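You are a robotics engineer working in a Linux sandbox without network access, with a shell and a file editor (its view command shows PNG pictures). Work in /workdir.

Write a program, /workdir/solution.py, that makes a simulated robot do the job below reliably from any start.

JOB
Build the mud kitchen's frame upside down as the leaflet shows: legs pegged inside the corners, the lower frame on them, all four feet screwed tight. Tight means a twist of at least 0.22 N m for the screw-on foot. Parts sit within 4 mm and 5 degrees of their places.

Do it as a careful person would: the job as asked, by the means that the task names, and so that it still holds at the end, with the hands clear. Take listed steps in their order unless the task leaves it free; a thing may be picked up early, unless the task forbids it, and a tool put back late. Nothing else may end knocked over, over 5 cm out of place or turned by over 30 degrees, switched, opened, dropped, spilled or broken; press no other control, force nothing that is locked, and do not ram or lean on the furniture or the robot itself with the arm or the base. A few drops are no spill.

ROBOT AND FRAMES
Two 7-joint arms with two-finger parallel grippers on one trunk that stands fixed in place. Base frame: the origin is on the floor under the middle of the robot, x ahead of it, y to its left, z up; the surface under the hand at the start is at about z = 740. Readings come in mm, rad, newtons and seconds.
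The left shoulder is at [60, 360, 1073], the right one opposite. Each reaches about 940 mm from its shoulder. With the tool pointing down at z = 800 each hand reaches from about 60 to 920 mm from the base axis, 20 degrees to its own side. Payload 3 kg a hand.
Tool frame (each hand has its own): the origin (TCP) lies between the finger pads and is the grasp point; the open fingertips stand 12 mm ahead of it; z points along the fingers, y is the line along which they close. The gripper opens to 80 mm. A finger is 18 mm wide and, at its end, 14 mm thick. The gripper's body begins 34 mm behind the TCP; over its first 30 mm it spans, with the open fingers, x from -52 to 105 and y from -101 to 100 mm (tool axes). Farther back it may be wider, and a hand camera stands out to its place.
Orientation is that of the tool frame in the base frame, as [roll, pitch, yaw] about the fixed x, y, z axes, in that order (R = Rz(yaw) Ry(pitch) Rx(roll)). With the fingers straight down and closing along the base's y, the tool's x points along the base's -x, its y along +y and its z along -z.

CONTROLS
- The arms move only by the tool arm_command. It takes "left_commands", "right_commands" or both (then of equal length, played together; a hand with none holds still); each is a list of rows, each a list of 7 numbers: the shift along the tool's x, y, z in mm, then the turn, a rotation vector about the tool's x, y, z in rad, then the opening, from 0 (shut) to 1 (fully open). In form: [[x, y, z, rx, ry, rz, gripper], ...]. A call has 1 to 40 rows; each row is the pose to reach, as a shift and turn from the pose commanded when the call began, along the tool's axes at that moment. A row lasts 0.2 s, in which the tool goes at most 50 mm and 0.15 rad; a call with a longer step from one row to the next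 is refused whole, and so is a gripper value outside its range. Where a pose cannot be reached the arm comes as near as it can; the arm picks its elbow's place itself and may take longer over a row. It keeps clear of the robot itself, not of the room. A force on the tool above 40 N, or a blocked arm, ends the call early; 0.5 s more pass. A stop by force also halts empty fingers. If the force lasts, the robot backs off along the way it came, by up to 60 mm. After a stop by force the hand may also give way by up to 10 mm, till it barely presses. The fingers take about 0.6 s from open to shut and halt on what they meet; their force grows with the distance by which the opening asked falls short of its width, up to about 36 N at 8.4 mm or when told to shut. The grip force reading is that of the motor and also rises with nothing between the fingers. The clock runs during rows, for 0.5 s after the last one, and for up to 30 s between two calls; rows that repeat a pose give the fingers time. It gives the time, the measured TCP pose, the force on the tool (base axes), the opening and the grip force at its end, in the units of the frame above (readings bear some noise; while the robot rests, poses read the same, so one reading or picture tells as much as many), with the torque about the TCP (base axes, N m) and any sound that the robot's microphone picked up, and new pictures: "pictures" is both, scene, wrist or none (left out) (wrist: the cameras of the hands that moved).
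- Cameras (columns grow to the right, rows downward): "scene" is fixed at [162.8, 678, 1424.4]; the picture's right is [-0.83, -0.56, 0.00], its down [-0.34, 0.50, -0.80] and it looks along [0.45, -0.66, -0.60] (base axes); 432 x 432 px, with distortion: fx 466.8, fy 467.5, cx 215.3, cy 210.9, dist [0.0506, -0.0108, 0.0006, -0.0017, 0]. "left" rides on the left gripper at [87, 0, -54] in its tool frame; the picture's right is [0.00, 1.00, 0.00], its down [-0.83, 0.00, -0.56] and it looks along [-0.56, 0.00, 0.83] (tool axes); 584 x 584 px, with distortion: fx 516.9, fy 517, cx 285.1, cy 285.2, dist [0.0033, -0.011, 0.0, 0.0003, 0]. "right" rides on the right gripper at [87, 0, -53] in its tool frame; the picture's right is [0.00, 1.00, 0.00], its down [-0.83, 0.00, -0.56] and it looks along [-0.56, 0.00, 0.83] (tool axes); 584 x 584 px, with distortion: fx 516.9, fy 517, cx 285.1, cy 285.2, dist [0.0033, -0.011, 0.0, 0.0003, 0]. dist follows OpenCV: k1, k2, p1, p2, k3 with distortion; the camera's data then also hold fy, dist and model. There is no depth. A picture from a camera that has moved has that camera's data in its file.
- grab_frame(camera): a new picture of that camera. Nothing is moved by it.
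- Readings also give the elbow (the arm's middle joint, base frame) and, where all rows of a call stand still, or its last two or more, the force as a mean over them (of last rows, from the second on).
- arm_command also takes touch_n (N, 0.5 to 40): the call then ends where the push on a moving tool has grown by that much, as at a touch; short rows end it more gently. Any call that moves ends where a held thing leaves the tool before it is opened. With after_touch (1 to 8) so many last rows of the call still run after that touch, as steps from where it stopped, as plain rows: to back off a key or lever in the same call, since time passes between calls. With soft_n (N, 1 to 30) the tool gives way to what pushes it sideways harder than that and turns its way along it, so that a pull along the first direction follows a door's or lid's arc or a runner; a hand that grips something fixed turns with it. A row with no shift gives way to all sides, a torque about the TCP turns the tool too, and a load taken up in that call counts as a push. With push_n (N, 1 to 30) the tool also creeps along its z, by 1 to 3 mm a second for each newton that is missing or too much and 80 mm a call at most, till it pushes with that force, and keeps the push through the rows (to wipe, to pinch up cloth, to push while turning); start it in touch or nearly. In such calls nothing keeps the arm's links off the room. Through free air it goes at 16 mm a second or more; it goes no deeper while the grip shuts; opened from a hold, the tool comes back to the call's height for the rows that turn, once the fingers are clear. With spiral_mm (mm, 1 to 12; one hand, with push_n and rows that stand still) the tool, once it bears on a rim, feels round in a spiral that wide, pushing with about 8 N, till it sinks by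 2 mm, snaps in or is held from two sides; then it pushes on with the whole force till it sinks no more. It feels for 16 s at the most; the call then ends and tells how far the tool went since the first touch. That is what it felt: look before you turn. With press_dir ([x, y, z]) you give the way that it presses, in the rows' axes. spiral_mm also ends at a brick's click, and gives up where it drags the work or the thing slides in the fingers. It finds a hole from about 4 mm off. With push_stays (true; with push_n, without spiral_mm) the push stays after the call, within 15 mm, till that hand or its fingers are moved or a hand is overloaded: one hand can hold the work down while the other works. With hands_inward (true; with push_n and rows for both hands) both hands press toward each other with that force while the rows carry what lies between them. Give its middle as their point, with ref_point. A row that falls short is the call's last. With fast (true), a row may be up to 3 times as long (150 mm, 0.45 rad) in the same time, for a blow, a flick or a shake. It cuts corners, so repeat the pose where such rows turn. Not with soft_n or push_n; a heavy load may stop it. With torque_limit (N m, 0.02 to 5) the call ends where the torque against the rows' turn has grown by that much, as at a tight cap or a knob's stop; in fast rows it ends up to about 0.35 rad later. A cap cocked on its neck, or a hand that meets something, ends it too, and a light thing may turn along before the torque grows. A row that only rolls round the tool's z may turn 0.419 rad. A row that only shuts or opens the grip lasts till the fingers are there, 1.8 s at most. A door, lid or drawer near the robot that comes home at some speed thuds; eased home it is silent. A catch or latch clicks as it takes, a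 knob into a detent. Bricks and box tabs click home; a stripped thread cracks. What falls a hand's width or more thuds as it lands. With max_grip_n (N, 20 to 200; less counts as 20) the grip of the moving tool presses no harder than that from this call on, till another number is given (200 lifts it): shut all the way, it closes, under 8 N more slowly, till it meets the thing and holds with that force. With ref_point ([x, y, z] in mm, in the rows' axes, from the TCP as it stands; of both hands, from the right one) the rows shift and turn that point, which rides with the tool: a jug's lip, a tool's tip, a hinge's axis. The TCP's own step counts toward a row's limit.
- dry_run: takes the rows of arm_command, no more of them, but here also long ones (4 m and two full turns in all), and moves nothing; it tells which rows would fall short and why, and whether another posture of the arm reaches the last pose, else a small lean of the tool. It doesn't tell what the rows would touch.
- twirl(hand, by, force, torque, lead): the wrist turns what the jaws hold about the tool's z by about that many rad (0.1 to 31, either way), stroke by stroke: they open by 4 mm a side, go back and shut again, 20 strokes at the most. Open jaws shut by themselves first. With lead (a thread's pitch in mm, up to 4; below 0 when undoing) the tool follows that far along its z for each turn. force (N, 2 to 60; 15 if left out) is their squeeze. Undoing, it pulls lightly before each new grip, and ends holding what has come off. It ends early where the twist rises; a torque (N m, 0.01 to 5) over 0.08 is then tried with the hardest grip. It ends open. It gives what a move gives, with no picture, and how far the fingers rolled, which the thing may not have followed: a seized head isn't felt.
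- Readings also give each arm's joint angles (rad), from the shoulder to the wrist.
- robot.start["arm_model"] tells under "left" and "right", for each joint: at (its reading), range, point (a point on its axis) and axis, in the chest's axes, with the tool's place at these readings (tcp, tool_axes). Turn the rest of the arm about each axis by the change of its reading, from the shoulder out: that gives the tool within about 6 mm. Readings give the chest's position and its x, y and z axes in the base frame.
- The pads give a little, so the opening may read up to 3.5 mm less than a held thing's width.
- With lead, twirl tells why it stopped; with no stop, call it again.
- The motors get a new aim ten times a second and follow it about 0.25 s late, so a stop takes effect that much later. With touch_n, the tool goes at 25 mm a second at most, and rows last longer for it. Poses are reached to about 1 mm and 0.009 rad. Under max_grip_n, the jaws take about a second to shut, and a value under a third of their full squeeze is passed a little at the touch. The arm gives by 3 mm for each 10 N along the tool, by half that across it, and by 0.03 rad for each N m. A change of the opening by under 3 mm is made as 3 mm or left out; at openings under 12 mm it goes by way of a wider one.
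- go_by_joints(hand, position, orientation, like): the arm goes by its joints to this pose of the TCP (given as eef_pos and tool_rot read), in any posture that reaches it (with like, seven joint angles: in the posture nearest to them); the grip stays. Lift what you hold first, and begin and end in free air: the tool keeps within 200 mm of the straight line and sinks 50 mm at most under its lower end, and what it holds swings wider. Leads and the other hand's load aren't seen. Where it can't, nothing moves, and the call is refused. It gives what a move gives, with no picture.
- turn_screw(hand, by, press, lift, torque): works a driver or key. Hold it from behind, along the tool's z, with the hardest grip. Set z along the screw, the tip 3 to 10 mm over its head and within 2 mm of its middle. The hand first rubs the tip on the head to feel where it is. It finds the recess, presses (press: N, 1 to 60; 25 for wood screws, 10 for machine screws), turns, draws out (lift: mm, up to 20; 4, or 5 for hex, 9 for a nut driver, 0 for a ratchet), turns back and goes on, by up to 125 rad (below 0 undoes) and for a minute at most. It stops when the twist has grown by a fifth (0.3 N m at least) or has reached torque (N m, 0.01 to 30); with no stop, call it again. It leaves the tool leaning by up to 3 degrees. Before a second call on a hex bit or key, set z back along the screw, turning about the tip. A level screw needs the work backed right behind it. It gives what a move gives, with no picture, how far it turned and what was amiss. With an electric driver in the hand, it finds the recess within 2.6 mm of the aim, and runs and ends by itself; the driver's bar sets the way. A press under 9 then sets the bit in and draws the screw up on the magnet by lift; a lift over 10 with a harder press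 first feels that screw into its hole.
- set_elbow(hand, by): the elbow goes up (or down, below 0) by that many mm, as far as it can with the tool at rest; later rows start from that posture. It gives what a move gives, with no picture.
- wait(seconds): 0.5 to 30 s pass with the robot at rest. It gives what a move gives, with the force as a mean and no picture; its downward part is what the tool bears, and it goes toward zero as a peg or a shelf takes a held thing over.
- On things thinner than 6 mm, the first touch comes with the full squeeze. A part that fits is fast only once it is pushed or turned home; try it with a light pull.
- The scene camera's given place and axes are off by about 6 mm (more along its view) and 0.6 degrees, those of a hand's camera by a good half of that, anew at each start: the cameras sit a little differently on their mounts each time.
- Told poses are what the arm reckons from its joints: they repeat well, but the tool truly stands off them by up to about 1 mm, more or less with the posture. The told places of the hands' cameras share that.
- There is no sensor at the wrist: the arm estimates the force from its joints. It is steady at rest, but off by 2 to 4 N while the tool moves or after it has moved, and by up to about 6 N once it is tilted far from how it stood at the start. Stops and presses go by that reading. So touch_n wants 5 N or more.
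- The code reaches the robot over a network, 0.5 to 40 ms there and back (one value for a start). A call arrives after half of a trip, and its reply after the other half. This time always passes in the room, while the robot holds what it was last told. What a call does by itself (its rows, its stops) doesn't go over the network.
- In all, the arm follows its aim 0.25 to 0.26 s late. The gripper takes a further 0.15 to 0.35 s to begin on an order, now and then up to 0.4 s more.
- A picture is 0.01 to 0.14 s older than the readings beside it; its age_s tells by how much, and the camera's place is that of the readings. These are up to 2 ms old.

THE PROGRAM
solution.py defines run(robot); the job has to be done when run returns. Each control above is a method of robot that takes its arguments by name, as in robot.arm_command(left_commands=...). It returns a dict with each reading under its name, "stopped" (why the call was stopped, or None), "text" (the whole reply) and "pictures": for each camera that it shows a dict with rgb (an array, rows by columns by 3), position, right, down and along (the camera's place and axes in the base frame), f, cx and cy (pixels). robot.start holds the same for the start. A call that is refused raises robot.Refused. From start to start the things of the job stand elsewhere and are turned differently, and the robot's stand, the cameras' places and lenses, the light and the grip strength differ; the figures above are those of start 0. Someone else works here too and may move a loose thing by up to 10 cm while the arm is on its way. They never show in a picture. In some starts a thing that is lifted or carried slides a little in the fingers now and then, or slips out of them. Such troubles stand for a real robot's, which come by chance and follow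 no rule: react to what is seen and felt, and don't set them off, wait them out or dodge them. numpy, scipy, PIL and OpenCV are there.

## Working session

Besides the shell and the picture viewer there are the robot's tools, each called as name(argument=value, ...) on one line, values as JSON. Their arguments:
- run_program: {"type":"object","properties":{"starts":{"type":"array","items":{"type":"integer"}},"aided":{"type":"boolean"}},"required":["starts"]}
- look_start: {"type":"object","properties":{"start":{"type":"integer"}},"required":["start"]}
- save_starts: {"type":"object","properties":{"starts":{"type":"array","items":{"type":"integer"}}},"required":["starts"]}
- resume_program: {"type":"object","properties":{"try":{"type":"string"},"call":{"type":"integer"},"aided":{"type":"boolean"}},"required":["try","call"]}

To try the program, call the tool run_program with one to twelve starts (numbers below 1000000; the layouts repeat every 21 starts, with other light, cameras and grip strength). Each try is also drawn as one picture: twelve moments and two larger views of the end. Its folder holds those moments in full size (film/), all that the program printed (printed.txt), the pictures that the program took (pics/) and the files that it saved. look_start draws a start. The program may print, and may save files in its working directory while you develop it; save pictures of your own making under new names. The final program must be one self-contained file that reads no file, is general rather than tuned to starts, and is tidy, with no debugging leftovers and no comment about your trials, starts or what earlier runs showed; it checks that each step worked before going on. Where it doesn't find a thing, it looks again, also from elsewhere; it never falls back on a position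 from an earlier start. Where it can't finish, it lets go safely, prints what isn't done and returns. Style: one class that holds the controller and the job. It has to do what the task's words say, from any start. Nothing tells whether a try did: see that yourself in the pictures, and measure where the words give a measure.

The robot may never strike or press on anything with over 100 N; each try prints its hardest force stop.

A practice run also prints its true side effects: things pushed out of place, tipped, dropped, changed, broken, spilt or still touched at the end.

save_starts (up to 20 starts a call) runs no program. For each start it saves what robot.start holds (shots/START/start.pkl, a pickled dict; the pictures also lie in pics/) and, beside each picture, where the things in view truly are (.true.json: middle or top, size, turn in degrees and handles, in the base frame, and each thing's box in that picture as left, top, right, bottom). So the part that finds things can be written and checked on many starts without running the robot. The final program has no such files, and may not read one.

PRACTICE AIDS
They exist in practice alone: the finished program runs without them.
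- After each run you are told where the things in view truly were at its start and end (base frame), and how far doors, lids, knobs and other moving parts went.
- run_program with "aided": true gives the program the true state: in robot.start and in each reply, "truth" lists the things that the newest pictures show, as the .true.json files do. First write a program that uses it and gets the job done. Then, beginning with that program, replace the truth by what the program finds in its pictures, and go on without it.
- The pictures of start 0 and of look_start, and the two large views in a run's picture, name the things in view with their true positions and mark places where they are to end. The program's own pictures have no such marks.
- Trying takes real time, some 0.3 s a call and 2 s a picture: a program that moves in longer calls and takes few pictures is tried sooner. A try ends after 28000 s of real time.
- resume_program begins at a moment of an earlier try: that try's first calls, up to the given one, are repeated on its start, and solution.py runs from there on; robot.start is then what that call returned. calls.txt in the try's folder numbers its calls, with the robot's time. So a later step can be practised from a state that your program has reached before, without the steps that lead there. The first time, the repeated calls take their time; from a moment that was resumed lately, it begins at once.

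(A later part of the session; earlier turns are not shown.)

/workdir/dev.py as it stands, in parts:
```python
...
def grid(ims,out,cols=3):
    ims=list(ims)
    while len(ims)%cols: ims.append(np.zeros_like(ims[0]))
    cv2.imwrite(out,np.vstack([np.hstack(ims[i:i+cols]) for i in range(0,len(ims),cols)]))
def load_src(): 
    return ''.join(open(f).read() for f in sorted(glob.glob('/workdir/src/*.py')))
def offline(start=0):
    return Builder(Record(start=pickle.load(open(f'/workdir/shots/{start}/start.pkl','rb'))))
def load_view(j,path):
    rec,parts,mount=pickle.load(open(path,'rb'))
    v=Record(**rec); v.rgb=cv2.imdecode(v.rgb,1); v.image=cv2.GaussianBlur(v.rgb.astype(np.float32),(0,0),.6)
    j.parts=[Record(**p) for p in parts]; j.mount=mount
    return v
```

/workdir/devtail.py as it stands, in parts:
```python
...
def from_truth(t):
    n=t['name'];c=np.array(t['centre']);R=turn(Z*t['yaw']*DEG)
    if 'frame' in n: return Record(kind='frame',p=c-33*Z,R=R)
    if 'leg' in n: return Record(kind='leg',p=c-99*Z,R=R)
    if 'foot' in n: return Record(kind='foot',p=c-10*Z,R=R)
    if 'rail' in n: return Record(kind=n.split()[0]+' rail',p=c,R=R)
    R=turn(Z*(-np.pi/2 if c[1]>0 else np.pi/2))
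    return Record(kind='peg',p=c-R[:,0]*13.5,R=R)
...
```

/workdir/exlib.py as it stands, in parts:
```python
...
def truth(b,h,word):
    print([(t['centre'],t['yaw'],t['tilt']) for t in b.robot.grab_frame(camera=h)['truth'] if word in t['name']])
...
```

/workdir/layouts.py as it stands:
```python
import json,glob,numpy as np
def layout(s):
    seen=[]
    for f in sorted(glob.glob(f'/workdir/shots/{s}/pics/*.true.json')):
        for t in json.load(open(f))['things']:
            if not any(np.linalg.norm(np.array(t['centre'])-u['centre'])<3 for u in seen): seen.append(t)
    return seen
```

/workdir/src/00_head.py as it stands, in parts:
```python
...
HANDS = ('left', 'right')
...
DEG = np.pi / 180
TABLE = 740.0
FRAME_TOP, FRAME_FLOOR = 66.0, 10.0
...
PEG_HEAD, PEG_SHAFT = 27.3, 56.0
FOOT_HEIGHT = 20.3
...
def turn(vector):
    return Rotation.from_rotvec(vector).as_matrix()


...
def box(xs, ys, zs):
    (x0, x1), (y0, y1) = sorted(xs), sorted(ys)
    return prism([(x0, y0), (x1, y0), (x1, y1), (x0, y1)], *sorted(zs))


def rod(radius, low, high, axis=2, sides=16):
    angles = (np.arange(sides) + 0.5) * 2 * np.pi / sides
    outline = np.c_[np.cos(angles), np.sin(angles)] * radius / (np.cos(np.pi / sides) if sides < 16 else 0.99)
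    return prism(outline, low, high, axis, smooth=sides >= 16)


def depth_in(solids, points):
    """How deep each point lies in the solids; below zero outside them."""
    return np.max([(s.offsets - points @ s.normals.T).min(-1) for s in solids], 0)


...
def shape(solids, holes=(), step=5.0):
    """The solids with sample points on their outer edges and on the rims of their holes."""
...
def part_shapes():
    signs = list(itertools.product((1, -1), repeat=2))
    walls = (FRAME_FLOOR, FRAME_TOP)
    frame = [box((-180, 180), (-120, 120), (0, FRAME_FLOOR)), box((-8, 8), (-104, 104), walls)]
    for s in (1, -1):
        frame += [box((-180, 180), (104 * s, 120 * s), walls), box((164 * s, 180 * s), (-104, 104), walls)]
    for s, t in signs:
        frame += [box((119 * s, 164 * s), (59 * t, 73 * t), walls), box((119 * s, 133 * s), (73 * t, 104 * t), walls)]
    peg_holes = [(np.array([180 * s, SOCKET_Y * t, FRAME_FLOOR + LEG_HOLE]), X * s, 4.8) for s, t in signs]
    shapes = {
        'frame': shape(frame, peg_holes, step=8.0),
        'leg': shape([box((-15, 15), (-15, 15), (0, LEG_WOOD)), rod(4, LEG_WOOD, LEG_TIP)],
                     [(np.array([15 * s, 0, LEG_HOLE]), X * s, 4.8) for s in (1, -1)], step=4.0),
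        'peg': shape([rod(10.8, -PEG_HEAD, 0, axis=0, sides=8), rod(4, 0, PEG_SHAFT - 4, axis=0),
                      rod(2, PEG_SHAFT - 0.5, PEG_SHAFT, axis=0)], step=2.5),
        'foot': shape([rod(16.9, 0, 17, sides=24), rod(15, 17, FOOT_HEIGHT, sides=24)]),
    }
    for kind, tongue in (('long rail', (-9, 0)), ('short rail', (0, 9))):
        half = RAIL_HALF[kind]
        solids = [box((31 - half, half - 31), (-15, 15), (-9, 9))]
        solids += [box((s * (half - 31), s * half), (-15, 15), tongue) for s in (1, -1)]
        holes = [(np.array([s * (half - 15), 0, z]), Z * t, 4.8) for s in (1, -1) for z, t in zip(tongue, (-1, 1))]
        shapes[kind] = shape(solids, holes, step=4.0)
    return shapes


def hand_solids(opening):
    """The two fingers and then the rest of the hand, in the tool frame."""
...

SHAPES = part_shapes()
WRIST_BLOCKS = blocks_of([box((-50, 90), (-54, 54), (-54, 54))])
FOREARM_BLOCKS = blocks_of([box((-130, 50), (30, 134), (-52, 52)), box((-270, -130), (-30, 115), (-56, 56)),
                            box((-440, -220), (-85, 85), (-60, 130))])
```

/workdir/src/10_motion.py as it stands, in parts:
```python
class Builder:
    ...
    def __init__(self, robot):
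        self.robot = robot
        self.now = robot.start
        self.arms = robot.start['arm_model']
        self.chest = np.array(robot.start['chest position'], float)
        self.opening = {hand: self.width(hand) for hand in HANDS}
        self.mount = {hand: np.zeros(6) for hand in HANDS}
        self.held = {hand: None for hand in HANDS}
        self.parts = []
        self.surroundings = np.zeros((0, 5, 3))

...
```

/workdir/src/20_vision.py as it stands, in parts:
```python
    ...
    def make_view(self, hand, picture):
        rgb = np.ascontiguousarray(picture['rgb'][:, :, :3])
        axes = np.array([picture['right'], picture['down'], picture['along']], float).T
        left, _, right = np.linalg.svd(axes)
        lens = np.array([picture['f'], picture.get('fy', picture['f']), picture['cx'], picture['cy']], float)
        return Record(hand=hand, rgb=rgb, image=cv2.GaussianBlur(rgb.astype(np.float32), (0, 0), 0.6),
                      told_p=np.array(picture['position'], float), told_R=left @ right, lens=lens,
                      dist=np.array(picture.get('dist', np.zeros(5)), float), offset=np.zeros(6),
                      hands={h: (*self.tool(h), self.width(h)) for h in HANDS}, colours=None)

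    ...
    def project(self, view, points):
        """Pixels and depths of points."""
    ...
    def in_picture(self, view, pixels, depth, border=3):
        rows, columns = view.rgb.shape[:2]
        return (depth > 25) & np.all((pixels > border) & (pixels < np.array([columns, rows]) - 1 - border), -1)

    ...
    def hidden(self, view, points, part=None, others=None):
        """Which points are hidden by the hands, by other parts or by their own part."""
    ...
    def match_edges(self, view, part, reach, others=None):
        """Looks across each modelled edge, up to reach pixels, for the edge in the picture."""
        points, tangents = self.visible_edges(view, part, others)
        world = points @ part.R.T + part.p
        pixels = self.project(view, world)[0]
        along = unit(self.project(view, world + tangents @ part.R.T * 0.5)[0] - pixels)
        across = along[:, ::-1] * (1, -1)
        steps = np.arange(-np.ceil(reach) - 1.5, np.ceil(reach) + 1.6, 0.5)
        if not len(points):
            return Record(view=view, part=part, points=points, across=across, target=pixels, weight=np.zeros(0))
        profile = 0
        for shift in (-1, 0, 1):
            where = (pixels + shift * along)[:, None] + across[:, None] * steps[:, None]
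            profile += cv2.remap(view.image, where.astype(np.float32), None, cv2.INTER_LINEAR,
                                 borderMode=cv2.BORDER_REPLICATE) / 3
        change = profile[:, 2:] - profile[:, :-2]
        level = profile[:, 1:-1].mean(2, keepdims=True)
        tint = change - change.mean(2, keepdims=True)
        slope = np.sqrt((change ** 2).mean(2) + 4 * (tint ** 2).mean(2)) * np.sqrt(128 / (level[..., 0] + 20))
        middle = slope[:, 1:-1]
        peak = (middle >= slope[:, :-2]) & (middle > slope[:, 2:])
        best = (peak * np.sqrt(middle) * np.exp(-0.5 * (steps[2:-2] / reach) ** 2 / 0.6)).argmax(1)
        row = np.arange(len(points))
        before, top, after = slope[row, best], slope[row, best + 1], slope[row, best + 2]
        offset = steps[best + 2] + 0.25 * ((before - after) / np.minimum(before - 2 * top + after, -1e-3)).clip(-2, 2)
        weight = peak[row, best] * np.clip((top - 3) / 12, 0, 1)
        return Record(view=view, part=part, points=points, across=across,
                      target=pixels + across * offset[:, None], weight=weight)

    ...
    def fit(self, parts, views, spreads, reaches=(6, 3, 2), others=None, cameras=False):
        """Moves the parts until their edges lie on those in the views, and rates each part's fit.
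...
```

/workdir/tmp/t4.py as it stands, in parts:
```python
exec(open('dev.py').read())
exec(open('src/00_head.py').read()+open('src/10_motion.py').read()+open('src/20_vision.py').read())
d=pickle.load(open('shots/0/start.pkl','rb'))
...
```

run_program(starts=[12,13,14,15,16,17,18,19], aided=true)

```text
start 12: the program ran to its end; ended at 50 s after 34 calls; force stops 0; side effects: none; picture: runs/021_start12/film.png
truly, at the start (base frame, mm): upturned top frame middle [595.0, -13.0, 773.0], turned -66.0 degrees; pine leg middle [777.0, 368.0, 839.0], turned -143.0 degrees; red locking peg middle [484.0, 270.0, 751.0], turned -28.0 degrees; pine leg middle [832.0, 13.0, 839.0], turned -19.0 degrees; red locking peg middle [445.0, -299.0, 751.0], turned -12.0 degrees; pine leg middle [870.0, -299.0, 839.0], turned -105.0 degrees; red locking peg middle [549.0, -293.0, 751.0], turned -11.0 degrees; pine leg middle [799.0, 299.0, 839.0], turned 169.0 degrees; red locking peg middle [572.0, 276.0, 751.0], turned -7.0 degrees; long lower rail middle [598.0, 471.0, 749.0], turned 10.0 degrees; short lower rail middle [580.0, 373.0, 749.0], turned -11.0 degrees; long lower rail middle [823.0, -523.0, 749.0], turned -160.0 degrees; short lower rail middle [638.0, -377.0, 749.0], turned -5.0 degrees; screw-on foot middle [829.0, 72.0, 750.0], turned 89.0 degrees; screw-on foot middle [651.0, -301.0, 750.0], turned -127.0 degrees; screw-on foot middle [824.0, -409.0, 750.0], turned 37.0 degrees
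truly, at the end (base frame, mm): upturned top frame middle [595.0, -13.0, 773.0], turned -66.0 degrees; pine leg middle [777.0, 368.0, 839.0], turned -143.0 degrees; red locking peg middle [484.0, 270.0, 751.0], turned -28.0 degrees; pine leg middle [832.0, 13.0, 839.0], turned -19.0 degrees; red locking peg middle [445.0, -299.0, 751.0], turned -12.0 degrees; pine leg middle [870.0, -299.0, 839.0], turned -105.0 degrees; red locking peg middle [549.0, -293.0, 751.0], turned -11.0 degrees; pine leg middle [799.0, 299.0, 839.0], turned 169.0 degrees; red locking peg middle [572.0, 276.0, 751.0], turned -7.0 degrees; long lower rail middle [598.0, 471.0, 749.0], turned 10.0 degrees; short lower rail middle [580.0, 373.0, 749.0], turned -11.0 degrees; long lower rail middle [823.0, -523.0, 749.0], turned -160.0 degrees; short lower rail middle [638.0, -377.0, 749.0], turned -5.0 degrees; screw-on foot middle [829.0, 72.0, 750.0], turned 89.0 degrees; screw-on foot middle [651.0, -301.0, 750.0], turned -127.0 degrees; screw-on foot middle [824.0, -409.0, 750.0], turned 37.0 degrees
16 50.2 65.40616250038147

start 13: the program ran to its end; ended at 48 s after 34 calls; force stops 0; side effects: none; picture: runs/021_start13/film.png
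truly, at the start (base frame, mm): upturned top frame middle [625.0, 50.0, 773.0], turned -90.0 degrees; pine leg middle [806.0, 195.0, 839.0], turned -98.0 degrees; red locking peg middle [474.0, 369.0, 751.0], turned 3.0 degrees; pine leg middle [796.0, -12.0, 839.0], turned -157.0 degrees; red locking peg middle [460.0, -193.0, 751.0], turned -10.0 degrees; pine leg middle [700.0, -223.0, 839.0], turned 75.0 degrees; red locking peg middle [636.0, -204.0, 751.0], turned 10.0 degrees; pine leg middle [712.0, 267.0, 839.0], turned -42.0 degrees; red locking peg middle [452.0, 225.0, 751.0], turned -18.0 degrees; long lower rail middle [673.0, 512.0, 749.0], turned -16.0 degrees; short lower rail middle [708.0, 388.0, 749.0], turned 11.0 degrees; long lower rail middle [618.0, -383.0, 749.0], turned -3.0 degrees; short lower rail middle [565.0, -322.0, 749.0], turned 1.0 degrees; screw-on foot middle [824.0, 87.0, 750.0], turned 6.0 degrees; screw-on foot middle [840.0, -198.0, 750.0], turned -39.0 degrees; screw-on foot middle [821.0, -92.0, 750.0], turned -102.0 degrees
truly, at the end (base frame, mm): upturned top frame middle [625.0, 50.0, 773.0], turned -90.0 degrees; pine leg middle [806.0, 195.0, 839.0], turned -98.0 degrees; red locking peg middle [474.0, 369.0, 751.0], turned 3.0 degrees; pine leg middle [796.0, -12.0, 839.0], turned -157.0 degrees; red locking peg middle [460.0, -193.0, 751.0], turned -10.0 degrees; pine leg middle [700.0, -223.0, 839.0], turned 75.0 degrees; red locking peg middle [636.0, -204.0, 751.0], turned 10.0 degrees; pine leg middle [712.0, 267.0, 839.0], turned -42.0 degrees; red locking peg middle [452.0, 225.0, 751.0], turned -18.0 degrees; long lower rail middle [673.0, 512.0, 749.0], turned -16.0 degrees; short lower rail middle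 [708.0, 388.0, 749.0], turned 11.0 degrees; long lower rail middle [618.0, -383.0, 749.0], turned -3.0 degrees; short lower rail middle [565.0, -322.0, 749.0], turned 1.0 degrees; screw-on foot middle [824.0, 87.0, 750.0], turned 6.0 degrees; screw-on foot middle [840.0, -198.0, 750.0], turned -39.0 degrees; screw-on foot middle [821.0, -92.0, 750.0], turned -102.0 degrees
16 48.0 51.834771394729614

start 14: the program ran to its end; ended at 51 s after 34 calls; force stops 0; side effects: none; picture: runs/021_start14/film.png
truly, at the start (base frame, mm): upturned top frame middle [620.0, -64.0, 773.0], turned -84.0 degrees; pine leg middle [819.0, 94.0, 839.0], turned 19.0 degrees; red locking peg middle [477.0, 238.0, 751.0], turned -35.0 degrees; pine leg middle [804.0, -312.0, 839.0], turned 101.0 degrees; red locking peg middle [488.0, -332.0, 751.0], turned -15.0 degrees; pine leg middle [938.0, -306.0, 839.0], turned -131.0 degrees; red locking peg middle [611.0, -332.0, 751.0], turned -21.0 degrees; pine leg middle [809.0, 175.0, 839.0], turned -88.0 degrees; red locking peg middle [590.0, 222.0, 751.0], turned -18.0 degrees; long lower rail middle [610.0, 379.0, 749.0], turned -1.0 degrees; short lower rail middle [676.0, 313.0, 749.0], turned 3.0 degrees; long lower rail middle [574.0, -560.0, 749.0], turned 28.0 degrees; short lower rail middle [543.0, -405.0, 749.0], turned 180.0 degrees; screw-on foot middle [639.0, 486.0, 750.0], turned 115.0 degrees; screw-on foot middle [816.0, -199.0, 750.0], turned -132.0 degrees; screw-on foot middle [687.0, -305.0, 750.0], turned -127.0 degrees
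truly, at the end (base frame, mm): upturned top frame middle [620.0, -64.0, 773.0], turned -84.0 degrees; pine leg middle [819.0, 94.0, 839.0], turned 19.0 degrees; red locking peg middle [477.0, 238.0, 751.0], turned -35.0 degrees; pine leg middle [804.0, -312.0, 839.0], turned 101.0 degrees; red locking peg middle [488.0, -332.0, 751.0], turned -15.0 degrees; pine leg middle [938.0, -306.0, 839.0], turned -131.0 degrees; red locking peg middle [611.0, -332.0, 751.0], turned -21.0 degrees; pine leg middle [809.0, 175.0, 839.0], turned -88.0 degrees; red locking peg middle [590.0, 222.0, 751.0], turned -18.0 degrees; long lower rail middle [610.0, 379.0, 749.0], turned -1.0 degrees; short lower rail middle [676.0, 313.0, 749.0], turned 3.0 degrees; long lower rail middle [574.0, -560.0, 749.0], turned 28.0 degrees; short lower rail middle [543.0, -405.0, 749.0], turned 180.0 degrees; screw-on foot middle [639.0, 486.0, 750.0], turned 115.0 degrees; screw-on foot middle [816.0, -199.0, 750.0], turned -132.0 degrees; screw-on foot middle [687.0, -305.0, 750.0], turned -127.0 degrees
16 50.9 65.73443150520325

start 15: the program ran to its end; ended at 47 s after 34 calls; force stops 0; side effects: none; picture: runs/021_start15/film.png
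truly, at the start (base frame, mm): upturned top frame middle [633.0, -114.0, 773.0], turned -94.0 degrees; pine leg middle [555.0, 334.0, 839.0], turned -81.0 degrees; red locking peg middle [465.0, 186.0, 751.0], turned 5.0 degrees; pine leg middle [725.0, -342.0, 839.0], turned 163.0 degrees; red locking peg middle [459.0, -420.0, 751.0], turned -11.0 degrees; pine leg middle [834.0, -382.0, 839.0], turned -118.0 degrees; red locking peg middle [503.0, -360.0, 751.0], turned -10.0 degrees; pine leg middle [804.0, 61.0, 839.0], turned -168.0 degrees; red locking peg middle [558.0, 135.0, 751.0], turned -4.0 degrees; long lower rail middle [820.0, 332.0, 749.0], turned 2.0 degrees; short lower rail middle [669.0, 231.0, 749.0], turned 167.0 degrees; long lower rail middle [639.0, -542.0, 749.0], turned 179.0 degrees; short lower rail middle [589.0, -651.0, 749.0], turned 29.0 degrees; screw-on foot middle [847.0, 217.0, 750.0], turned 89.0 degrees; screw-on foot middle [446.0, -102.0, 750.0], turned -42.0 degrees; screw-on foot middle [739.0, -466.0, 750.0], turned 94.0 degrees
truly, at the end (base frame, mm): upturned top frame middle [633.0, -114.0, 773.0], turned -94.0 degrees; pine leg middle [555.0, 334.0, 839.0], turned -81.0 degrees; red locking peg middle [465.0, 186.0, 751.0], turned 5.0 degrees; pine leg middle [725.0, -342.0, 839.0], turned 163.0 degrees; red locking peg middle [459.0, -420.0, 751.0], turned -11.0 degrees; pine leg middle [834.0, -382.0, 839.0], turned -118.0 degrees; red locking peg middle [503.0, -360.0, 751.0], turned -10.0 degrees; pine leg middle [804.0, 61.0, 839.0], turned -168.0 degrees; red locking peg middle [558.0, 135.0, 751.0], turned -4.0 degrees; long lower rail middle [820.0, 332.0, 749.0], turned 2.0 degrees; short lower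 rail middle [669.0, 231.0, 749.0], turned 167.0 degrees; long lower rail middle [639.0, -542.0, 749.0], turned 179.0 degrees; short lower rail middle [589.0, -651.0, 749.0], turned 29.0 degrees; screw-on foot middle [847.0, 217.0, 750.0], turned 89.0 degrees; screw-on foot middle [446.0, -102.0, 750.0], turned -42.0 degrees; screw-on foot middle [739.0, -466.0, 750.0], turned 94.0 degrees
17 47.1 59.7223334312439

start 16: the program ran to its end; ended at 51 s after 34 calls; force stops 0; side effects: none; picture: runs/021_start16/film.png
truly, at the start (base frame, mm): upturned top frame middle [579.0, -84.0, 773.0], turned -95.0 degrees; pine leg middle [487.0, 146.0, 839.0], turned -52.0 degrees; red locking peg middle [402.0, 199.0, 751.0], turned -11.0 degrees; pine leg middle [537.0, -528.0, 839.0], turned -151.0 degrees; red locking peg middle [407.0, -264.0, 751.0], turned -25.0 degrees; pine leg middle [476.0, -542.0, 839.0], turned -22.0 degrees; red locking peg middle [512.0, -336.0, 751.0], turned -29.0 degrees; pine leg middle [825.0, 302.0, 839.0], turned 153.0 degrees; red locking peg middle [573.0, 202.0, 751.0], turned 15.0 degrees; long lower rail middle [551.0, 335.0, 749.0], turned 3.0 degrees; short lower rail middle [509.0, 477.0, 749.0], turned -145.0 degrees; long lower rail middle [785.0, -400.0, 749.0], turned -94.0 degrees; short lower rail middle [577.0, -459.0, 749.0], turned -8.0 degrees; screw-on foot middle [781.0, 57.0, 750.0], turned -97.0 degrees; screw-on foot middle [389.0, -142.0, 750.0], turned 89.0 degrees; screw-on foot middle [617.0, -397.0, 750.0], turned 89.0 degrees
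truly, at the end (base frame, mm): upturned top frame middle [579.0, -84.0, 773.0], turned -95.0 degrees; pine leg middle [487.0, 146.0, 839.0], turned -52.0 degrees; red locking peg middle [402.0, 199.0, 751.0], turned -11.0 degrees; pine leg middle [537.0, -528.0, 839.0], turned -151.0 degrees; red locking peg middle [407.0, -264.0, 751.0], turned -25.0 degrees; pine leg middle [476.0, -542.0, 839.0], turned -22.0 degrees; red locking peg middle [512.0, -336.0, 751.0], turned -29.0 degrees; pine leg middle [825.0, 302.0, 839.0], turned 153.0 degrees; red locking peg middle [573.0, 202.0, 751.0], turned 15.0 degrees; long lower rail middle [551.0, 335.0, 749.0], turned 3.0 degrees; short lower rail middle [509.0, 477.0, 749.0], turned -145.0 degrees; long lower rail middle [785.0, -400.0, 749.0], turned -94.0 degrees; short lower rail middle [577.0, -459.0, 749.0], turned -8.0 degrees; screw-on foot middle [781.0, 57.0, 750.0], turned -97.0 degrees; screw-on foot middle [389.0, -142.0, 750.0], turned 89.0 degrees; screw-on foot middle [617.0, -397.0, 750.0], turned 89.0 degrees
16 51.1 65.14088487625122

start 17: the program ran to its end; ended at 48 s after 34 calls; force stops 0; side effects: none; picture: runs/021_start17/film.png
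truly, at the start (base frame, mm): upturned top frame middle [649.0, -60.0, 773.0], turned -162.0 degrees; pine leg middle [785.0, 159.0, 839.0], turned 147.0 degrees; pine leg middle [729.0, -295.0, 839.0], turned 132.0 degrees; red locking peg middle [488.0, -331.0, 751.0], turned -5.0 degrees; pine leg middle [691.0, -623.0, 839.0], turned 92.0 degrees; red locking peg middle [550.0, -383.0, 751.0], turned -12.0 degrees; pine leg middle [636.0, 146.0, 839.0], turned -2.0 degrees; red locking peg middle [565.0, 181.0, 751.0], turned 17.0 degrees; long lower rail middle [652.0, 401.0, 749.0], turned -170.0 degrees; short lower rail middle [558.0, 321.0, 749.0], turned -1.0 degrees; long lower rail middle [680.0, -573.0, 749.0], turned -1.0 degrees; short lower rail middle [535.0, -486.0, 749.0], turned 4.0 degrees; screw-on foot middle [636.0, 234.0, 750.0], turned 67.0 degrees; screw-on foot middle [641.0, -346.0, 750.0], turned -95.0 degrees; screw-on foot middle [551.0, -294.0, 750.0], turned 25.0 degrees; screw-on foot middle [782.0, 261.0, 750.0], turned 71.0 degrees
truly, at the end (base frame, mm): upturned top frame middle [649.0, -60.0, 773.0], turned -162.0 degrees; pine leg middle [785.0, 159.0, 839.0], turned 147.0 degrees; red locking peg middle [474.0, 202.0, 751.0], turned -24.0 degrees; pine leg middle [729.0, -295.0, 839.0], turned 132.0 degrees; red locking peg middle [488.0, -331.0, 751.0], turned -5.0 degrees; pine leg middle [691.0, -623.0, 839.0], turned 92.0 degrees; red locking peg middle [550.0, -383.0, 751.0], turned -12.0 degrees; pine leg middle [636.0, 146.0, 839.0], turned -2.0 degrees; red locking peg middle [565.0, 181.0, 751.0], turned 17.0 degrees; long lower rail middle [652.0, 401.0, 749.0], turned -170.0 degrees; short lower rail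 middle [558.0, 321.0, 749.0], turned -1.0 degrees; long lower rail middle [680.0, -573.0, 749.0], turned -1.0 degrees; short lower rail middle [535.0, -486.0, 749.0], turned 4.0 degrees; screw-on foot middle [636.0, 234.0, 750.0], turned 67.0 degrees; screw-on foot middle [641.0, -346.0, 750.0], turned -95.0 degrees; screw-on foot middle [551.0, -294.0, 750.0], turned 25.0 degrees
17 48.2 62.56397747993469

start 18: the program ran to its end; ended at 46 s after 34 calls; force stops 0; side effects: none; picture: runs/021_start18/film.png
truly, at the start (base frame, mm): upturned top frame middle [646.0, -115.0, 773.0], turned 177.0 degrees; pine leg middle [625.0, 225.0, 839.0], turned -84.0 degrees; red locking peg middle [470.0, 214.0, 751.0], turned -51.0 degrees; pine leg middle [620.0, -335.0, 839.0], turned -133.0 degrees; red locking peg middle [451.0, -326.0, 751.0], turned -8.0 degrees; pine leg middle [850.0, -289.0, 839.0], turned 129.0 degrees; red locking peg middle [541.0, -306.0, 751.0], turned -3.0 degrees; pine leg middle [714.0, 107.0, 839.0], turned 76.0 degrees; red locking peg middle [540.0, 127.0, 751.0], turned -21.0 degrees; long lower rail middle [784.0, 232.0, 749.0], turned 95.0 degrees; short lower rail middle [608.0, 361.0, 749.0], turned 88.0 degrees; long lower rail middle [766.0, -600.0, 749.0], turned -168.0 degrees; short lower rail middle [682.0, -480.0, 749.0], turned 19.0 degrees; screw-on foot middle [476.0, 409.0, 750.0], turned -130.0 degrees; screw-on foot middle [817.0, -356.0, 750.0], turned -65.0 degrees; screw-on foot middle [735.0, -312.0, 750.0], turned -115.0 degrees
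truly, at the end (base frame, mm): upturned top frame middle [646.0, -115.0, 773.0], turned 177.0 degrees; pine leg middle [625.0, 225.0, 839.0], turned -84.0 degrees; red locking peg middle [470.0, 214.0, 751.0], turned -51.0 degrees; pine leg middle [620.0, -335.0, 839.0], turned -133.0 degrees; red locking peg middle [451.0, -326.0, 751.0], turned -8.0 degrees; pine leg middle [850.0, -289.0, 839.0], turned 129.0 degrees; red locking peg middle [541.0, -306.0, 751.0], turned -3.0 degrees; pine leg middle [714.0, 107.0, 839.0], turned 76.0 degrees; red locking peg middle [540.0, 127.0, 751.0], turned -21.0 degrees; long lower rail middle [784.0, 232.0, 749.0], turned 95.0 degrees; short lower rail middle [608.0, 361.0, 749.0], turned 88.0 degrees; long lower rail middle [766.0, -600.0, 749.0], turned -168.0 degrees; short lower rail middle [682.0, -480.0, 749.0], turned 19.0 degrees; screw-on foot middle [476.0, 409.0, 750.0], turned -130.0 degrees; screw-on foot middle [817.0, -356.0, 750.0], turned -65.0 degrees; screw-on foot middle [735.0, -312.0, 750.0], turned -115.0 degrees
16 46.1 51.46212339401245

start 19: the program ran to its end; ended at 50 s after 34 calls; force stops 0; side effects: none; picture: runs/021_start19/film.png
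truly, at the start (base frame, mm): upturned top frame middle [596.0, -38.0, 773.0], turned -133.0 degrees; pine leg middle [635.0, 466.0, 839.0], turned -63.0 degrees; red locking peg middle [402.0, 245.0, 751.0], turned -13.0 degrees; pine leg middle [727.0, -397.0, 839.0], turned -32.0 degrees; red locking peg middle [400.0, -350.0, 751.0], turned -17.0 degrees; pine leg middle [787.0, -410.0, 839.0], turned 83.0 degrees; red locking peg middle [517.0, -314.0, 751.0], turned -20.0 degrees; pine leg middle [786.0, 265.0, 839.0], turned -82.0 degrees; red locking peg middle [519.0, 247.0, 751.0], turned -4.0 degrees; long lower rail middle [596.0, 390.0, 749.0], turned 1.0 degrees; short lower rail middle [556.0, 331.0, 749.0], turned -2.0 degrees; long lower rail middle [608.0, -556.0, 749.0], turned 157.0 degrees; short lower rail middle [525.0, -434.0, 749.0], turned 1.0 degrees; screw-on foot middle [572.0, 452.0, 750.0], turned 74.0 degrees; screw-on foot middle [595.0, -327.0, 750.0], turned -87.0 degrees; screw-on foot middle [668.0, -407.0, 750.0], turned 172.0 degrees
truly, at the end (base frame, mm): upturned top frame middle [596.0, -38.0, 773.0], turned -133.0 degrees; pine leg middle [635.0, 466.0, 839.0], turned -63.0 degrees; red locking peg middle [402.0, 245.0, 751.0], turned -13.0 degrees; pine leg middle [727.0, -397.0, 839.0], turned -32.0 degrees; red locking peg middle [400.0, -350.0, 751.0], turned -17.0 degrees; pine leg middle [787.0, -410.0, 839.0], turned 83.0 degrees; red locking peg middle [517.0, -314.0, 751.0], turned -20.0 degrees; pine leg middle [786.0, 265.0, 839.0], turned -82.0 degrees; red locking peg middle [519.0, 247.0, 751.0], turned -4.0 degrees; long lower rail middle [596.0, 390.0, 749.0], turned 1.0 degrees; short lower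 rail middle [556.0, 331.0, 749.0], turned -2.0 degrees; long lower rail middle [608.0, -556.0, 749.0], turned 157.0 degrees; short lower rail middle [525.0, -434.0, 749.0], turned 1.0 degrees; screw-on foot middle [572.0, 452.0, 750.0], turned 74.0 degrees; screw-on foot middle [595.0, -327.0, 750.0], turned -87.0 degrees; screw-on foot middle [668.0, -407.0, 750.0], turned 172.0 degrees
16 50.4 54.13059592247009
```

```bash
cd /workdir; cat >> dev.py <<'E'

def survey_dir(s): return [d for d in sorted(glob.glob(f'/workdir/runs/0[12][019]_start{s}')) if int(d.split('/')[-1][:3]) in (19,20,21)][0]
def survey(s):
    j=offline(s); d=survey_dir(s)
    views=[load_view(j,f) for f in sorted(glob.glob(d+'/v*.pkl'))]
    j.parts=[]; j.mount={h:np.zeros(6) for h in HANDS}
    return j,views,pickle.load(open(d+'/truth.pkl','rb'))[0]
E
cat > tmp/t11.py <<'E'
exec(open('dev.py').read()); exec(load_src())
ims=[]
for s in range(20):
    j,V,T=survey(s)
    for k in (1,12):
        ims.append(cv2.resize(V[k].rgb[:,:,::-1],(220,220),interpolation=cv2.INTER_AREA))
    for t in T:
        if 'leaflet' in t['name']: print(s,t)
grid(ims,'tmp/a.png',8)
E
python3 tmp/t11.py
```

```text
(no output)
```

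View /workdir/tmp/a.png

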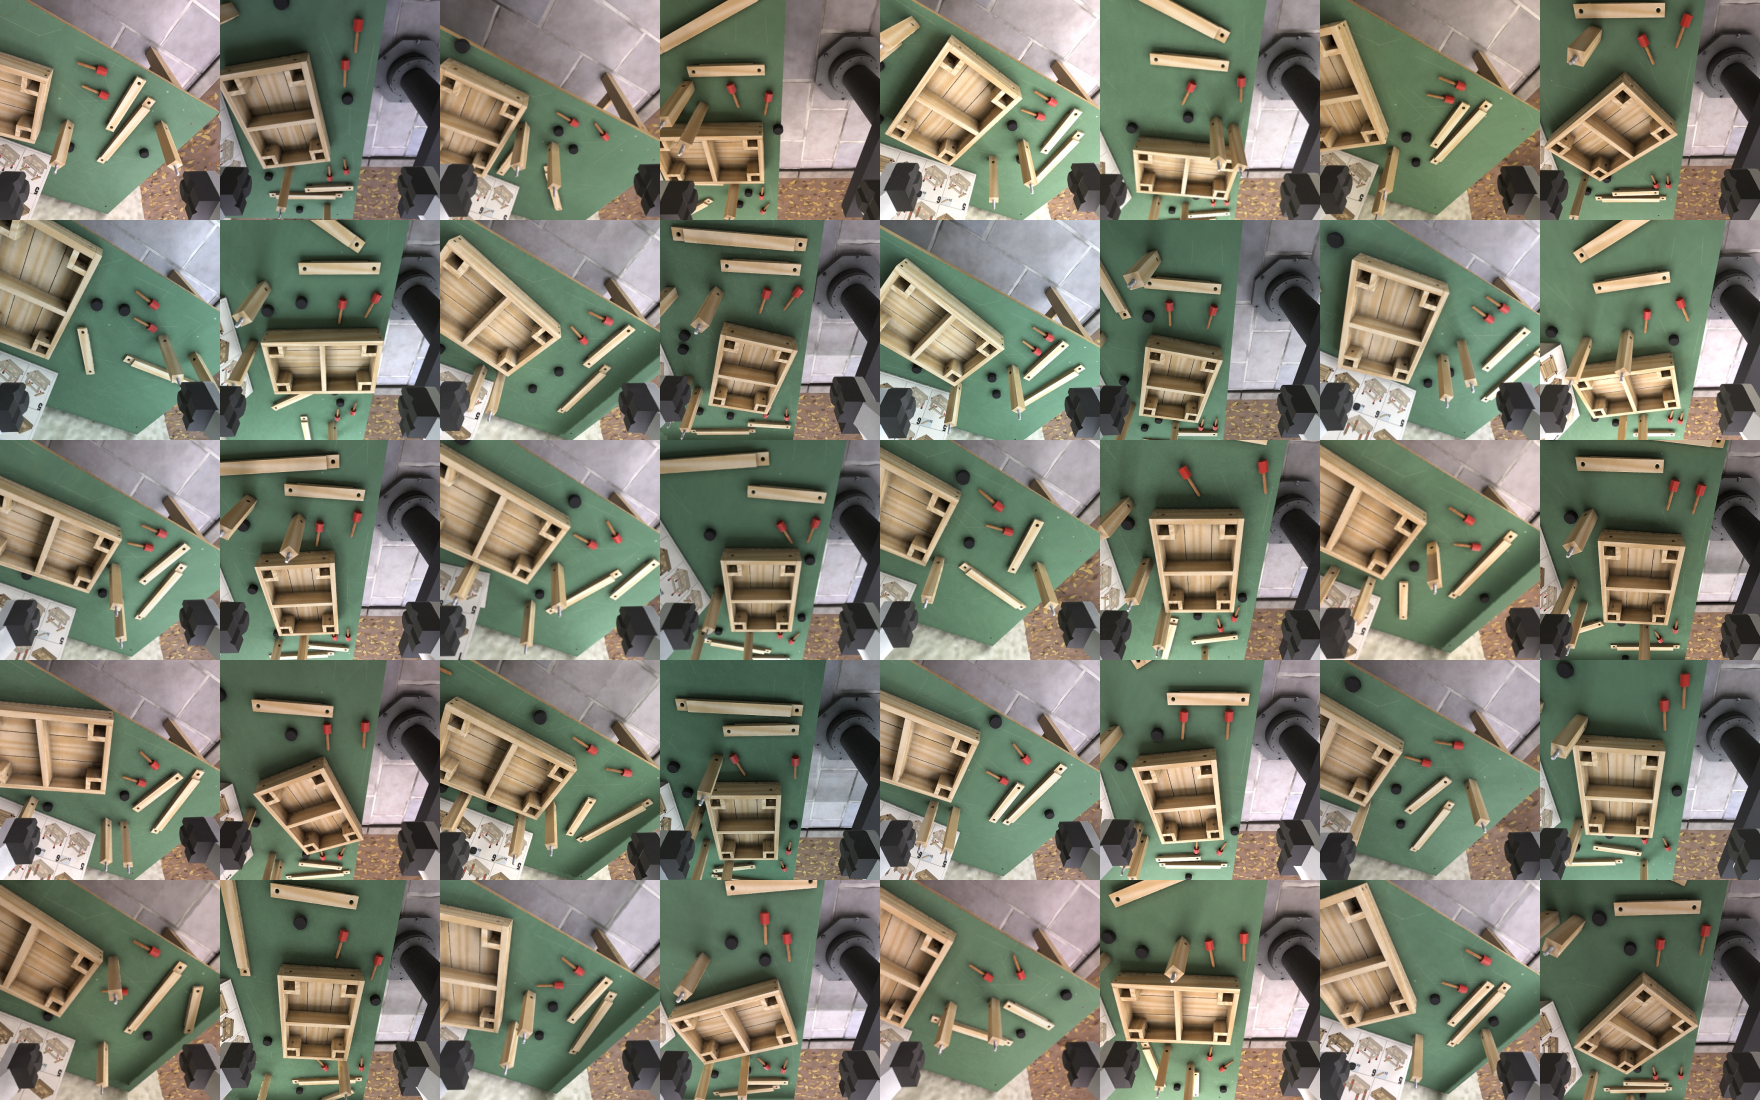

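```bash
cd /workdir; cat > tmp/t12.py <<'E'
exec(open('dev.py').read()); exec(load_src()); exec(open('devtail.py').read())
rng=np.random.default_rng(0)
D={k:[] for k in('table','frame','leg','long rail','short rail','peg','foot')}; meds=[]
def feat(c): 
    l=np.log(c+6.); return np.c_[l[:,1]-l[:,0],l[:,1]-l[:,2],l[:,1]]
for s in range(20):
    j,V,T=survey(s); j.parts=[from_truth(t) for t in T if 'leaflet' not in t['name']]
    for h in HANDS:
        vs=[v for v in V if v.hand==h]
        F=np.vstack([feat(v.image[::6,::6].reshape(-1,3)) for v in vs]); g=F[(F[:,0]>.1)&(F[:,1]>.02)]; med=np.median(g,0); meds.append(med)
        D['table'].append(g[::20]-med)
        for v in vs:
            for part in j.parts:
                m=SHAPES[part.kind]; so=m.solids[0]; lo,hi=so.corners.min(0),so.corners.max(0); c=(lo+hi)/2
                P=c+(rng.random((20,3))-.5)*np.maximum((hi-lo)-26,0)
                W=P@part.R.T+part.p; px,d=j.project(v,W); ok=j.in_picture(v,px,d)&(d<650)&~j.hidden(v,W,others=[o for o in j.parts if o is not part])
                q=px[ok].round().astype(int); D[part.kind].append(feat(v.image[q[:,1],q[:,0]])-med)
meds=np.array(meds); print(meds.min(0),meds.max(0),np.median(meds,0))
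im=np.zeros((500,1400,3),np.uint8)
col=dict(zip(D,[(0,160,0),(0,200,255),(0,130,255),(150,255,255),(150,255,255),(0,0,255),(255,120,120)]))
for k,x in D.items():
    x=np.vstack(x); print(k,len(x),*[np.percentile(x[:,i],[1,5,50,95,99]) for i in range(3)])
    for q in x[rng.choice(len(x),min(len(x),6000))]:
        cv2.circle(im,(int(550+q[0]*300),int(250-q[1]*400)),1,col[k],-1); cv2.circle(im,(int(1250+q[0]*300),int(220-q[2]*130)),1,col[k],-1)
cv2.imwrite('tmp/a.png',im)
E
python3 tmp/t12.py
```

```text
[0.18 0.16 4.51] [0.33 0.3  5.07] [0.24 0.21 4.78]
table 63395 [-0.1  -0.04  0.    0.02  0.03] [-0.04 -0.02  0.    0.03  0.07] [-0.79 -0.43 -0.    0.23  0.39]
frame 2101 [-0.51 -0.47 -0.4  -0.34 -0.3 ] [-0.07 -0.06  0.03  0.16  0.24] [-1.29 -0.81  0.27  0.68  0.76]
leg 8664 [-0.47 -0.45 -0.38 -0.31 -0.23] [-0.08 -0.05  0.05  0.17  0.22] [-0.39 -0.28  0.3   0.67  0.79]
long rail 3238 [-0.41 -0.41 -0.35 -0.24 -0.21] [-0.2  -0.13 -0.04  0.04  0.07] [0.32 0.37 0.52 0.66 0.75]
short rail 4101 [-0.42 -0.41 -0.36 -0.23 -0.21] [-0.18 -0.13 -0.03  0.05  0.07] [0.32 0.39 0.53 0.67 0.8 ]
peg 8000 [-1.51 -1.48 -1.21 -0.15 -0.  ] [-0.22 -0.21 -0.08  0.    0.03] [-1.01 -0.89 -0.58 -0.13 -0.02]
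foot 5784 [-0.33 -0.3  -0.27 -0.25 -0.23] [-0.29 -0.27 -0.25 -0.21 -0.1 ] [-1.45 -1.21 -0.91 -0.68 -0.55]
```

View /workdir/tmp/a.png

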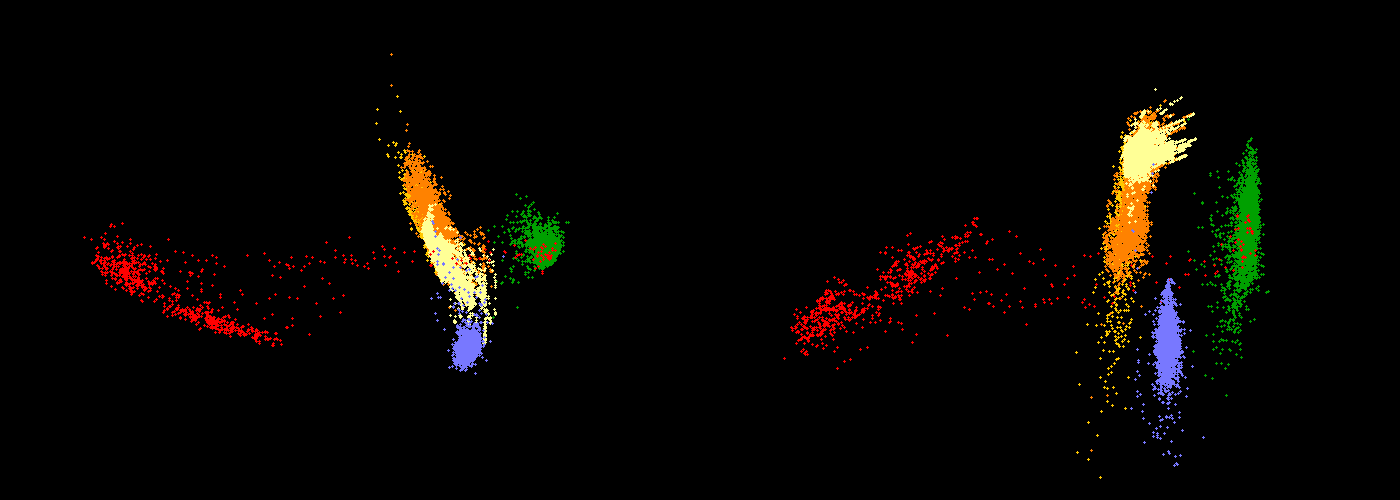

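```bash
cd /workdir; python3 - <<'E'
import re
s=open('src/00_head.py').read()
s=s.replace("rod(10.8, -PEG_HEAD","rod(10.62, -PEG_HEAD")
s=s.replace("SHAPES = part_shapes()\n",'''SHAPES = part_shapes()
UNKNOWN, GREEN, WOOD, RED, BLACK, PALE = range(6)
LOOKS = {'frame': [(box((-180, 180), (-120, 120), (0, FRAME_TOP)), WOOD)],
         'long rail': [(box((-163, 163), (-15, 15), (-9, 9)), WOOD)],
         'leg': [(SHAPES['leg'].solids[0], WOOD)],
         'short rail': [(box((-103, 103), (-15, 15), (-9, 9)), WOOD)],
         'peg': [(SHAPES['peg'].solids[0], RED), (rod(5, 0, PEG_SHAFT, axis=0), WOOD)],
         'foot': [(rod(17, 0, FOOT_HEIGHT), BLACK)]}
COUNT = {'frame': 1, 'long rail': 2, 'leg': 4, 'short rail': 2, 'peg': 4, 'foot': 4}
ON_TABLE = [5, 5, 0.1, 0.001, 0.001, 0.1]
''')
open('src/00_head.py','w').write(s)
s=open('src/20_vision.py').read()
s=s.replace("""        return Record(hand=hand, rgb=rgb, image=cv2.GaussianBlur(rgb.astype(np.float32), (0, 0), 0.6),
""","""        return Record(hand=hand, rgb=rgb, image=cv2.GaussianBlur(rgb, (0, 0), 0.6),
""").replace("colours=None)","labels=None)")
s=s.replace("""            profile += cv2.remap(view.image, where.astype(np.float32), None, cv2.INTER_LINEAR,
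                                 borderMode=cv2.BORDER_REPLICATE) / 3""","""            profile += cv2.remap(view.image, where.astype(np.float32), None, cv2.INTER_LINEAR,
                                 borderMode=cv2.BORDER_REPLICATE) / 3.0""")
open('src/20_vision.py','w').write(s)
s=open('dev.py').read()
s=s.replace("v.image=cv2.GaussianBlur(v.rgb.astype(np.float32),(0,0),.6)","v.image=cv2.GaussianBlur(v.rgb,(0,0),.6); v.labels=None")
open('dev.py','w').write(s)
E
cat > src/30_find.py <<'E'

    # ---------------------------------------------------------------- finding things by colour

    @staticmethod
    def tints(image):
        """Green over red, green over blue and brightness, all as logarithms."""
        red, green, blue = np.moveaxis(np.log(image.astype(np.float32) + 6), -1, 0)
        return np.stack([green - red, green - blue, green], -1)

    def learn_table_colour(self, views):
        for hand in HANDS:
            tints = np.vstack([self.tints(v.image[::6, ::6]).reshape(-1, 3) for v in views if v.hand == hand])
            self.table_tint[hand] = np.median(tints[(tints[:, 0] > 0.08) & (tints[:, 1] > 0.02)], 0)

    def labels(self, view):
        """Each pixel's colour class. The fingers are left out."""
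        if view.labels is None:
            over_red, over_blue, light = np.moveaxis(self.tints(view.image) - self.table_tint[view.hand], -1, 0)
            warm = (over_blue - over_red > 0.16) | (view.image[..., 0] > 251)
            view.labels = np.select([(over_red > -0.13) & (over_blue > -0.12), over_red < -0.8, warm, light < -0.45],
                                    [GREEN, RED, WOOD, BLACK], PALE).astype(np.uint8)
            p, R, width = view.hands[view.hand]
            view.labels[self.outline(view, hand_solids(width)[:4], p, R, 14)] = UNKNOWN
        return view.labels

    def outline(self, view, solids, p, R, grow):
        """The pixels that the solids cover, grown by some."""
        mask = np.zeros(view.image.shape[:2], np.uint8)
        for solid in solids:
            pixels, depth = self.project(view, solid.corners @ R.T + p)
            if depth.min() > 10:
                hull = cv2.convexHull(pixels.round().astype(np.int32))
                cv2.fillConvexPoly(mask, hull, 1)
                cv2.polylines(mask, [hull], True, 1, 2 * grow + 1)
        return mask > 0

    def unexplained(self, view, parts):
        """The colour classes without what these parts account for."""
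        labels = self.labels(view).copy()
        for part in parts:
            for solid, colour in LOOKS[part.kind]:
                covered = self.outline(view, [solid], part.p, part.R, 2)
                labels[covered & ((labels == colour) | (part.kind == 'frame') & (labels == BLACK))] = UNKNOWN
        return labels

    def labels_at(self, view, labels, points):
        pixels, depth = self.project(view, points)
        shown = self.in_picture(view, pixels, depth, 0)
        column, row = np.moveaxis((pixels * shown[..., None]).round().astype(int), -1, 0)
        return labels[row, column] * shown

    def evidence(self, views, labels, points, colour):
        """How surely something of this colour fills each point: no view may see the table through it."""
        seen = np.array([self.labels_at(view, own, points) for view, own in zip(views, labels)])
        votes = (seen == colour).sum(0) - 2 * (seen == GREEN).sum(0) * (colour != GREEN)
        return (votes.clip(0) / ((seen != UNKNOWN).sum(0) + 0.3)).astype(np.float32)

    @staticmethod
    def grid(xs, ys, z, cell=CELL):
        x, y = np.meshgrid(np.arange(xs[0], xs[1] + 0.1, cell), np.arange(ys[0], ys[1] + 0.1, cell))
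        return np.stack([x, y, np.full(x.shape, z)], -1)

    def candidates(self, kind, rest, views, known, area, count):
        """The likeliest poses of a part that rests on the table turned by rest, best first."""
        corners = SHAPES[kind].corners @ rest.T
        origin = Z * (TABLE - corners[:, 2].min())
        half = int(np.linalg.norm(corners[:, :2], axis=1).max() / CELL) + 6
        area = np.array(area) + np.array([-half, half]) * CELL
        labels = [self.unexplained(view, known) for view in views]
        layers = []
        for level in np.arange(TABLE + 10, origin[2] + corners[:, 2].max() - 5, 45):
            local = (self.grid(*[(-half * CELL, half * CELL)] * 2, level) - origin) @ rest
            for solid, colour in LOOKS[kind]:
                depth = depth_in([solid], local)
                inside, ring = depth > 1.5, (depth < -4) & (depth > -14)
                if inside.any():
                    layers.append((self.evidence(views, labels, self.grid(*area, level), colour),
                                   (inside / inside.sum() - ring / ring.sum()).astype(np.float32)))
        yaws = np.linspace(0, 2 * np.pi, max(24, 2 * half), endpoint=False)
        best, best_yaw = np.zeros((2,) + layers[0][0].shape)
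        for yaw in yaws:
            spin = cv2.getRotationMatrix2D((half, half), -yaw / DEG, 1)
            score = np.mean([cv2.filter2D(filled, -1, cv2.warpAffine(kernel, spin, kernel.shape))
                             for filled, kernel in layers], 0)
            best_yaw[score > best] = yaw
            best = np.maximum(best, score)
        places = self.grid(*area, origin[2])
        peaks = np.argwhere((best == ndimage.maximum_filter(best, 9)) & (best > 0.2))
        peaks = sorted(map(tuple, peaks), key=lambda at: -best[at])[:count]
        return [Record(kind=kind, p=places[at], R=turn(Z * best_yaw[at]) @ rest, score=best[at]) for at in peaks]
E
sed -i 's/^COUNT = /CELL = 3.0\nCOUNT = /' src/00_head.py
sed -i "s/        self.parts = \[\]/        self.table_tint = {}\n        self.parts = []/" src/10_motion.py
cat > tmp/t13.py <<'E'
exec(open('dev.py').read()); exec(load_src()); exec(open('devtail.py').read())
for s in map(int,sys.argv[1:]):
    j,V,T=survey(s); TP=[from_truth(t) for t in T if 'leaflet' not in t['name']]; j.learn_table_colour(V); t0=time.time()
    print('start',s)
    for kind,n in COUNT.items():
        C=j.candidates(kind,np.eye(3),V,j.parts,[(380,1050),(-760,640)],n+2)
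        o=''
        for i,c in enumerate(C):
            d=min(np.linalg.norm((c.p-t.p)[:2]) for t in TP if t.kind==kind)
            if kind=='frame' and i==0:
                j.parts.append(c); j.fit([c],V,[ON_TABLE],reaches=(10,6)); j.fit([c],V,[ON_TABLE],reaches=(8,4,2,2),cameras=True); q=c.quality
            else:
                j.fit([c],V,[ON_TABLE],reaches=(6,4,2)); q=c.quality
                if i<n: j.parts.append(c)
            d2=min(np.linalg.norm((c.p-t.p)[:2]) for t in TP if t.kind==kind)
            o+=f"{'|' if i==n else ' '} {c.score:.2f} q{q:.2f} d{d2:.0f}"
        print('  ',kind[:5],o)
    print(time.time()-t0)
E
python3 tmp/t13.py 0 1
```

```text
start 0
   frame   0.75 q0.92 d0| 0.48 q0.14 d63  0.47 q0.12 d77
   long    0.91 q0.91 d1  0.89 q0.75 d1| 0.80 q0.56 d29  0.60 q0.52 d113
   leg   0.91 q0.81 d1  0.85 q0.87 d0  0.80 q0.70 d1  0.77 q0.88 d1| 0.37 q0.31 d249  0.30 q0.13 d369
   short   0.89 q0.67 d1  0.85 q0.84 d1| 0.43 q0.24 d387  0.43 q0.25 d97
   peg   0.92 q0.73 d1  0.91 q0.76 d1  0.85 q0.70 d2  0.82 q0.76 d2| 0.44 q0.17 d58  0.44 q0.08 d31
   foot   0.92 q0.85 d1  0.88 q0.79 d1  0.87 q0.74 d2  0.81 q0.60 d271| 0.22 q0.19 d422  0.20 q0.18 d134
15.193642139434814
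start 1
   frame   0.63 q0.88 d1| 0.51 q0.12 d75  0.46 q0.14 d78
   long    0.94 q0.91 d2  0.91 q0.85 d1| 0.63 q0.50 d125  0.63 q0.51 d124
   leg   0.85 q0.84 d1  0.78 q0.80 d2  0.77 q0.82 d2  0.76 q0.86 d2| 0.45 q0.37 d477  0.40 q0.21 d461
   short   0.94 q0.99 d2  0.79 q0.95 d1| 0.43 q0.24 d442  0.39 q0.31 d432
   peg   0.87 q0.77 d4  0.87 q0.79 d2  0.85 q0.81 d1  0.82 q0.77 d5| 0.45 q0.16 d30  0.44 q0.18 d60
   foot   0.89 q0.82 d1  0.88 q0.88 d1  0.86 q0.94 d0  0.84 q0.93 d1| 0.24 q0.16 d527  0.21 q0.05 d513
15.523400783538818
```

```bash
cd /workdir; cat > tmp/t14.py <<'E'
exec(open('dev.py').read()); exec(load_src()); exec(open('devtail.py').read())
j,V,T=survey(0); j.learn_table_colour(V)
c=from_truth(T[0]); j.parts=[c]; j.fit([c],V,[ON_TABLE],reaches=(10,6)); j.fit([c],V,[ON_TABLE],reaches=(8,4,2,2),cameras=True)
pickle.dump((j.mount,[v.offset for v in V]),open('tmp/m0.pkl','wb'))
ims=[V[k].rgb[:,:,::-1].copy() for k in (5,9,13,10,15)]
sc=cv2.imread('shots/0/pics/000_scene.png')[0:292,0:292]; ims.append(cv2.resize(sc,(584,584),interpolation=cv2.INTER_CUBIC))
grid(ims,'tmp/a.png',3)
E
python3 tmp/t14.py; grep -l leaflet shots/*/pics/*.true.json | head -3; python3 -c "
exec(open('layouts.py').read())
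for s in range(20):
    print(s,[t for t in layout(s) if 'leaflet' in t['name']])" | cut -c1-250 | grep leaflet | head -5
```

```text
(no output)
```

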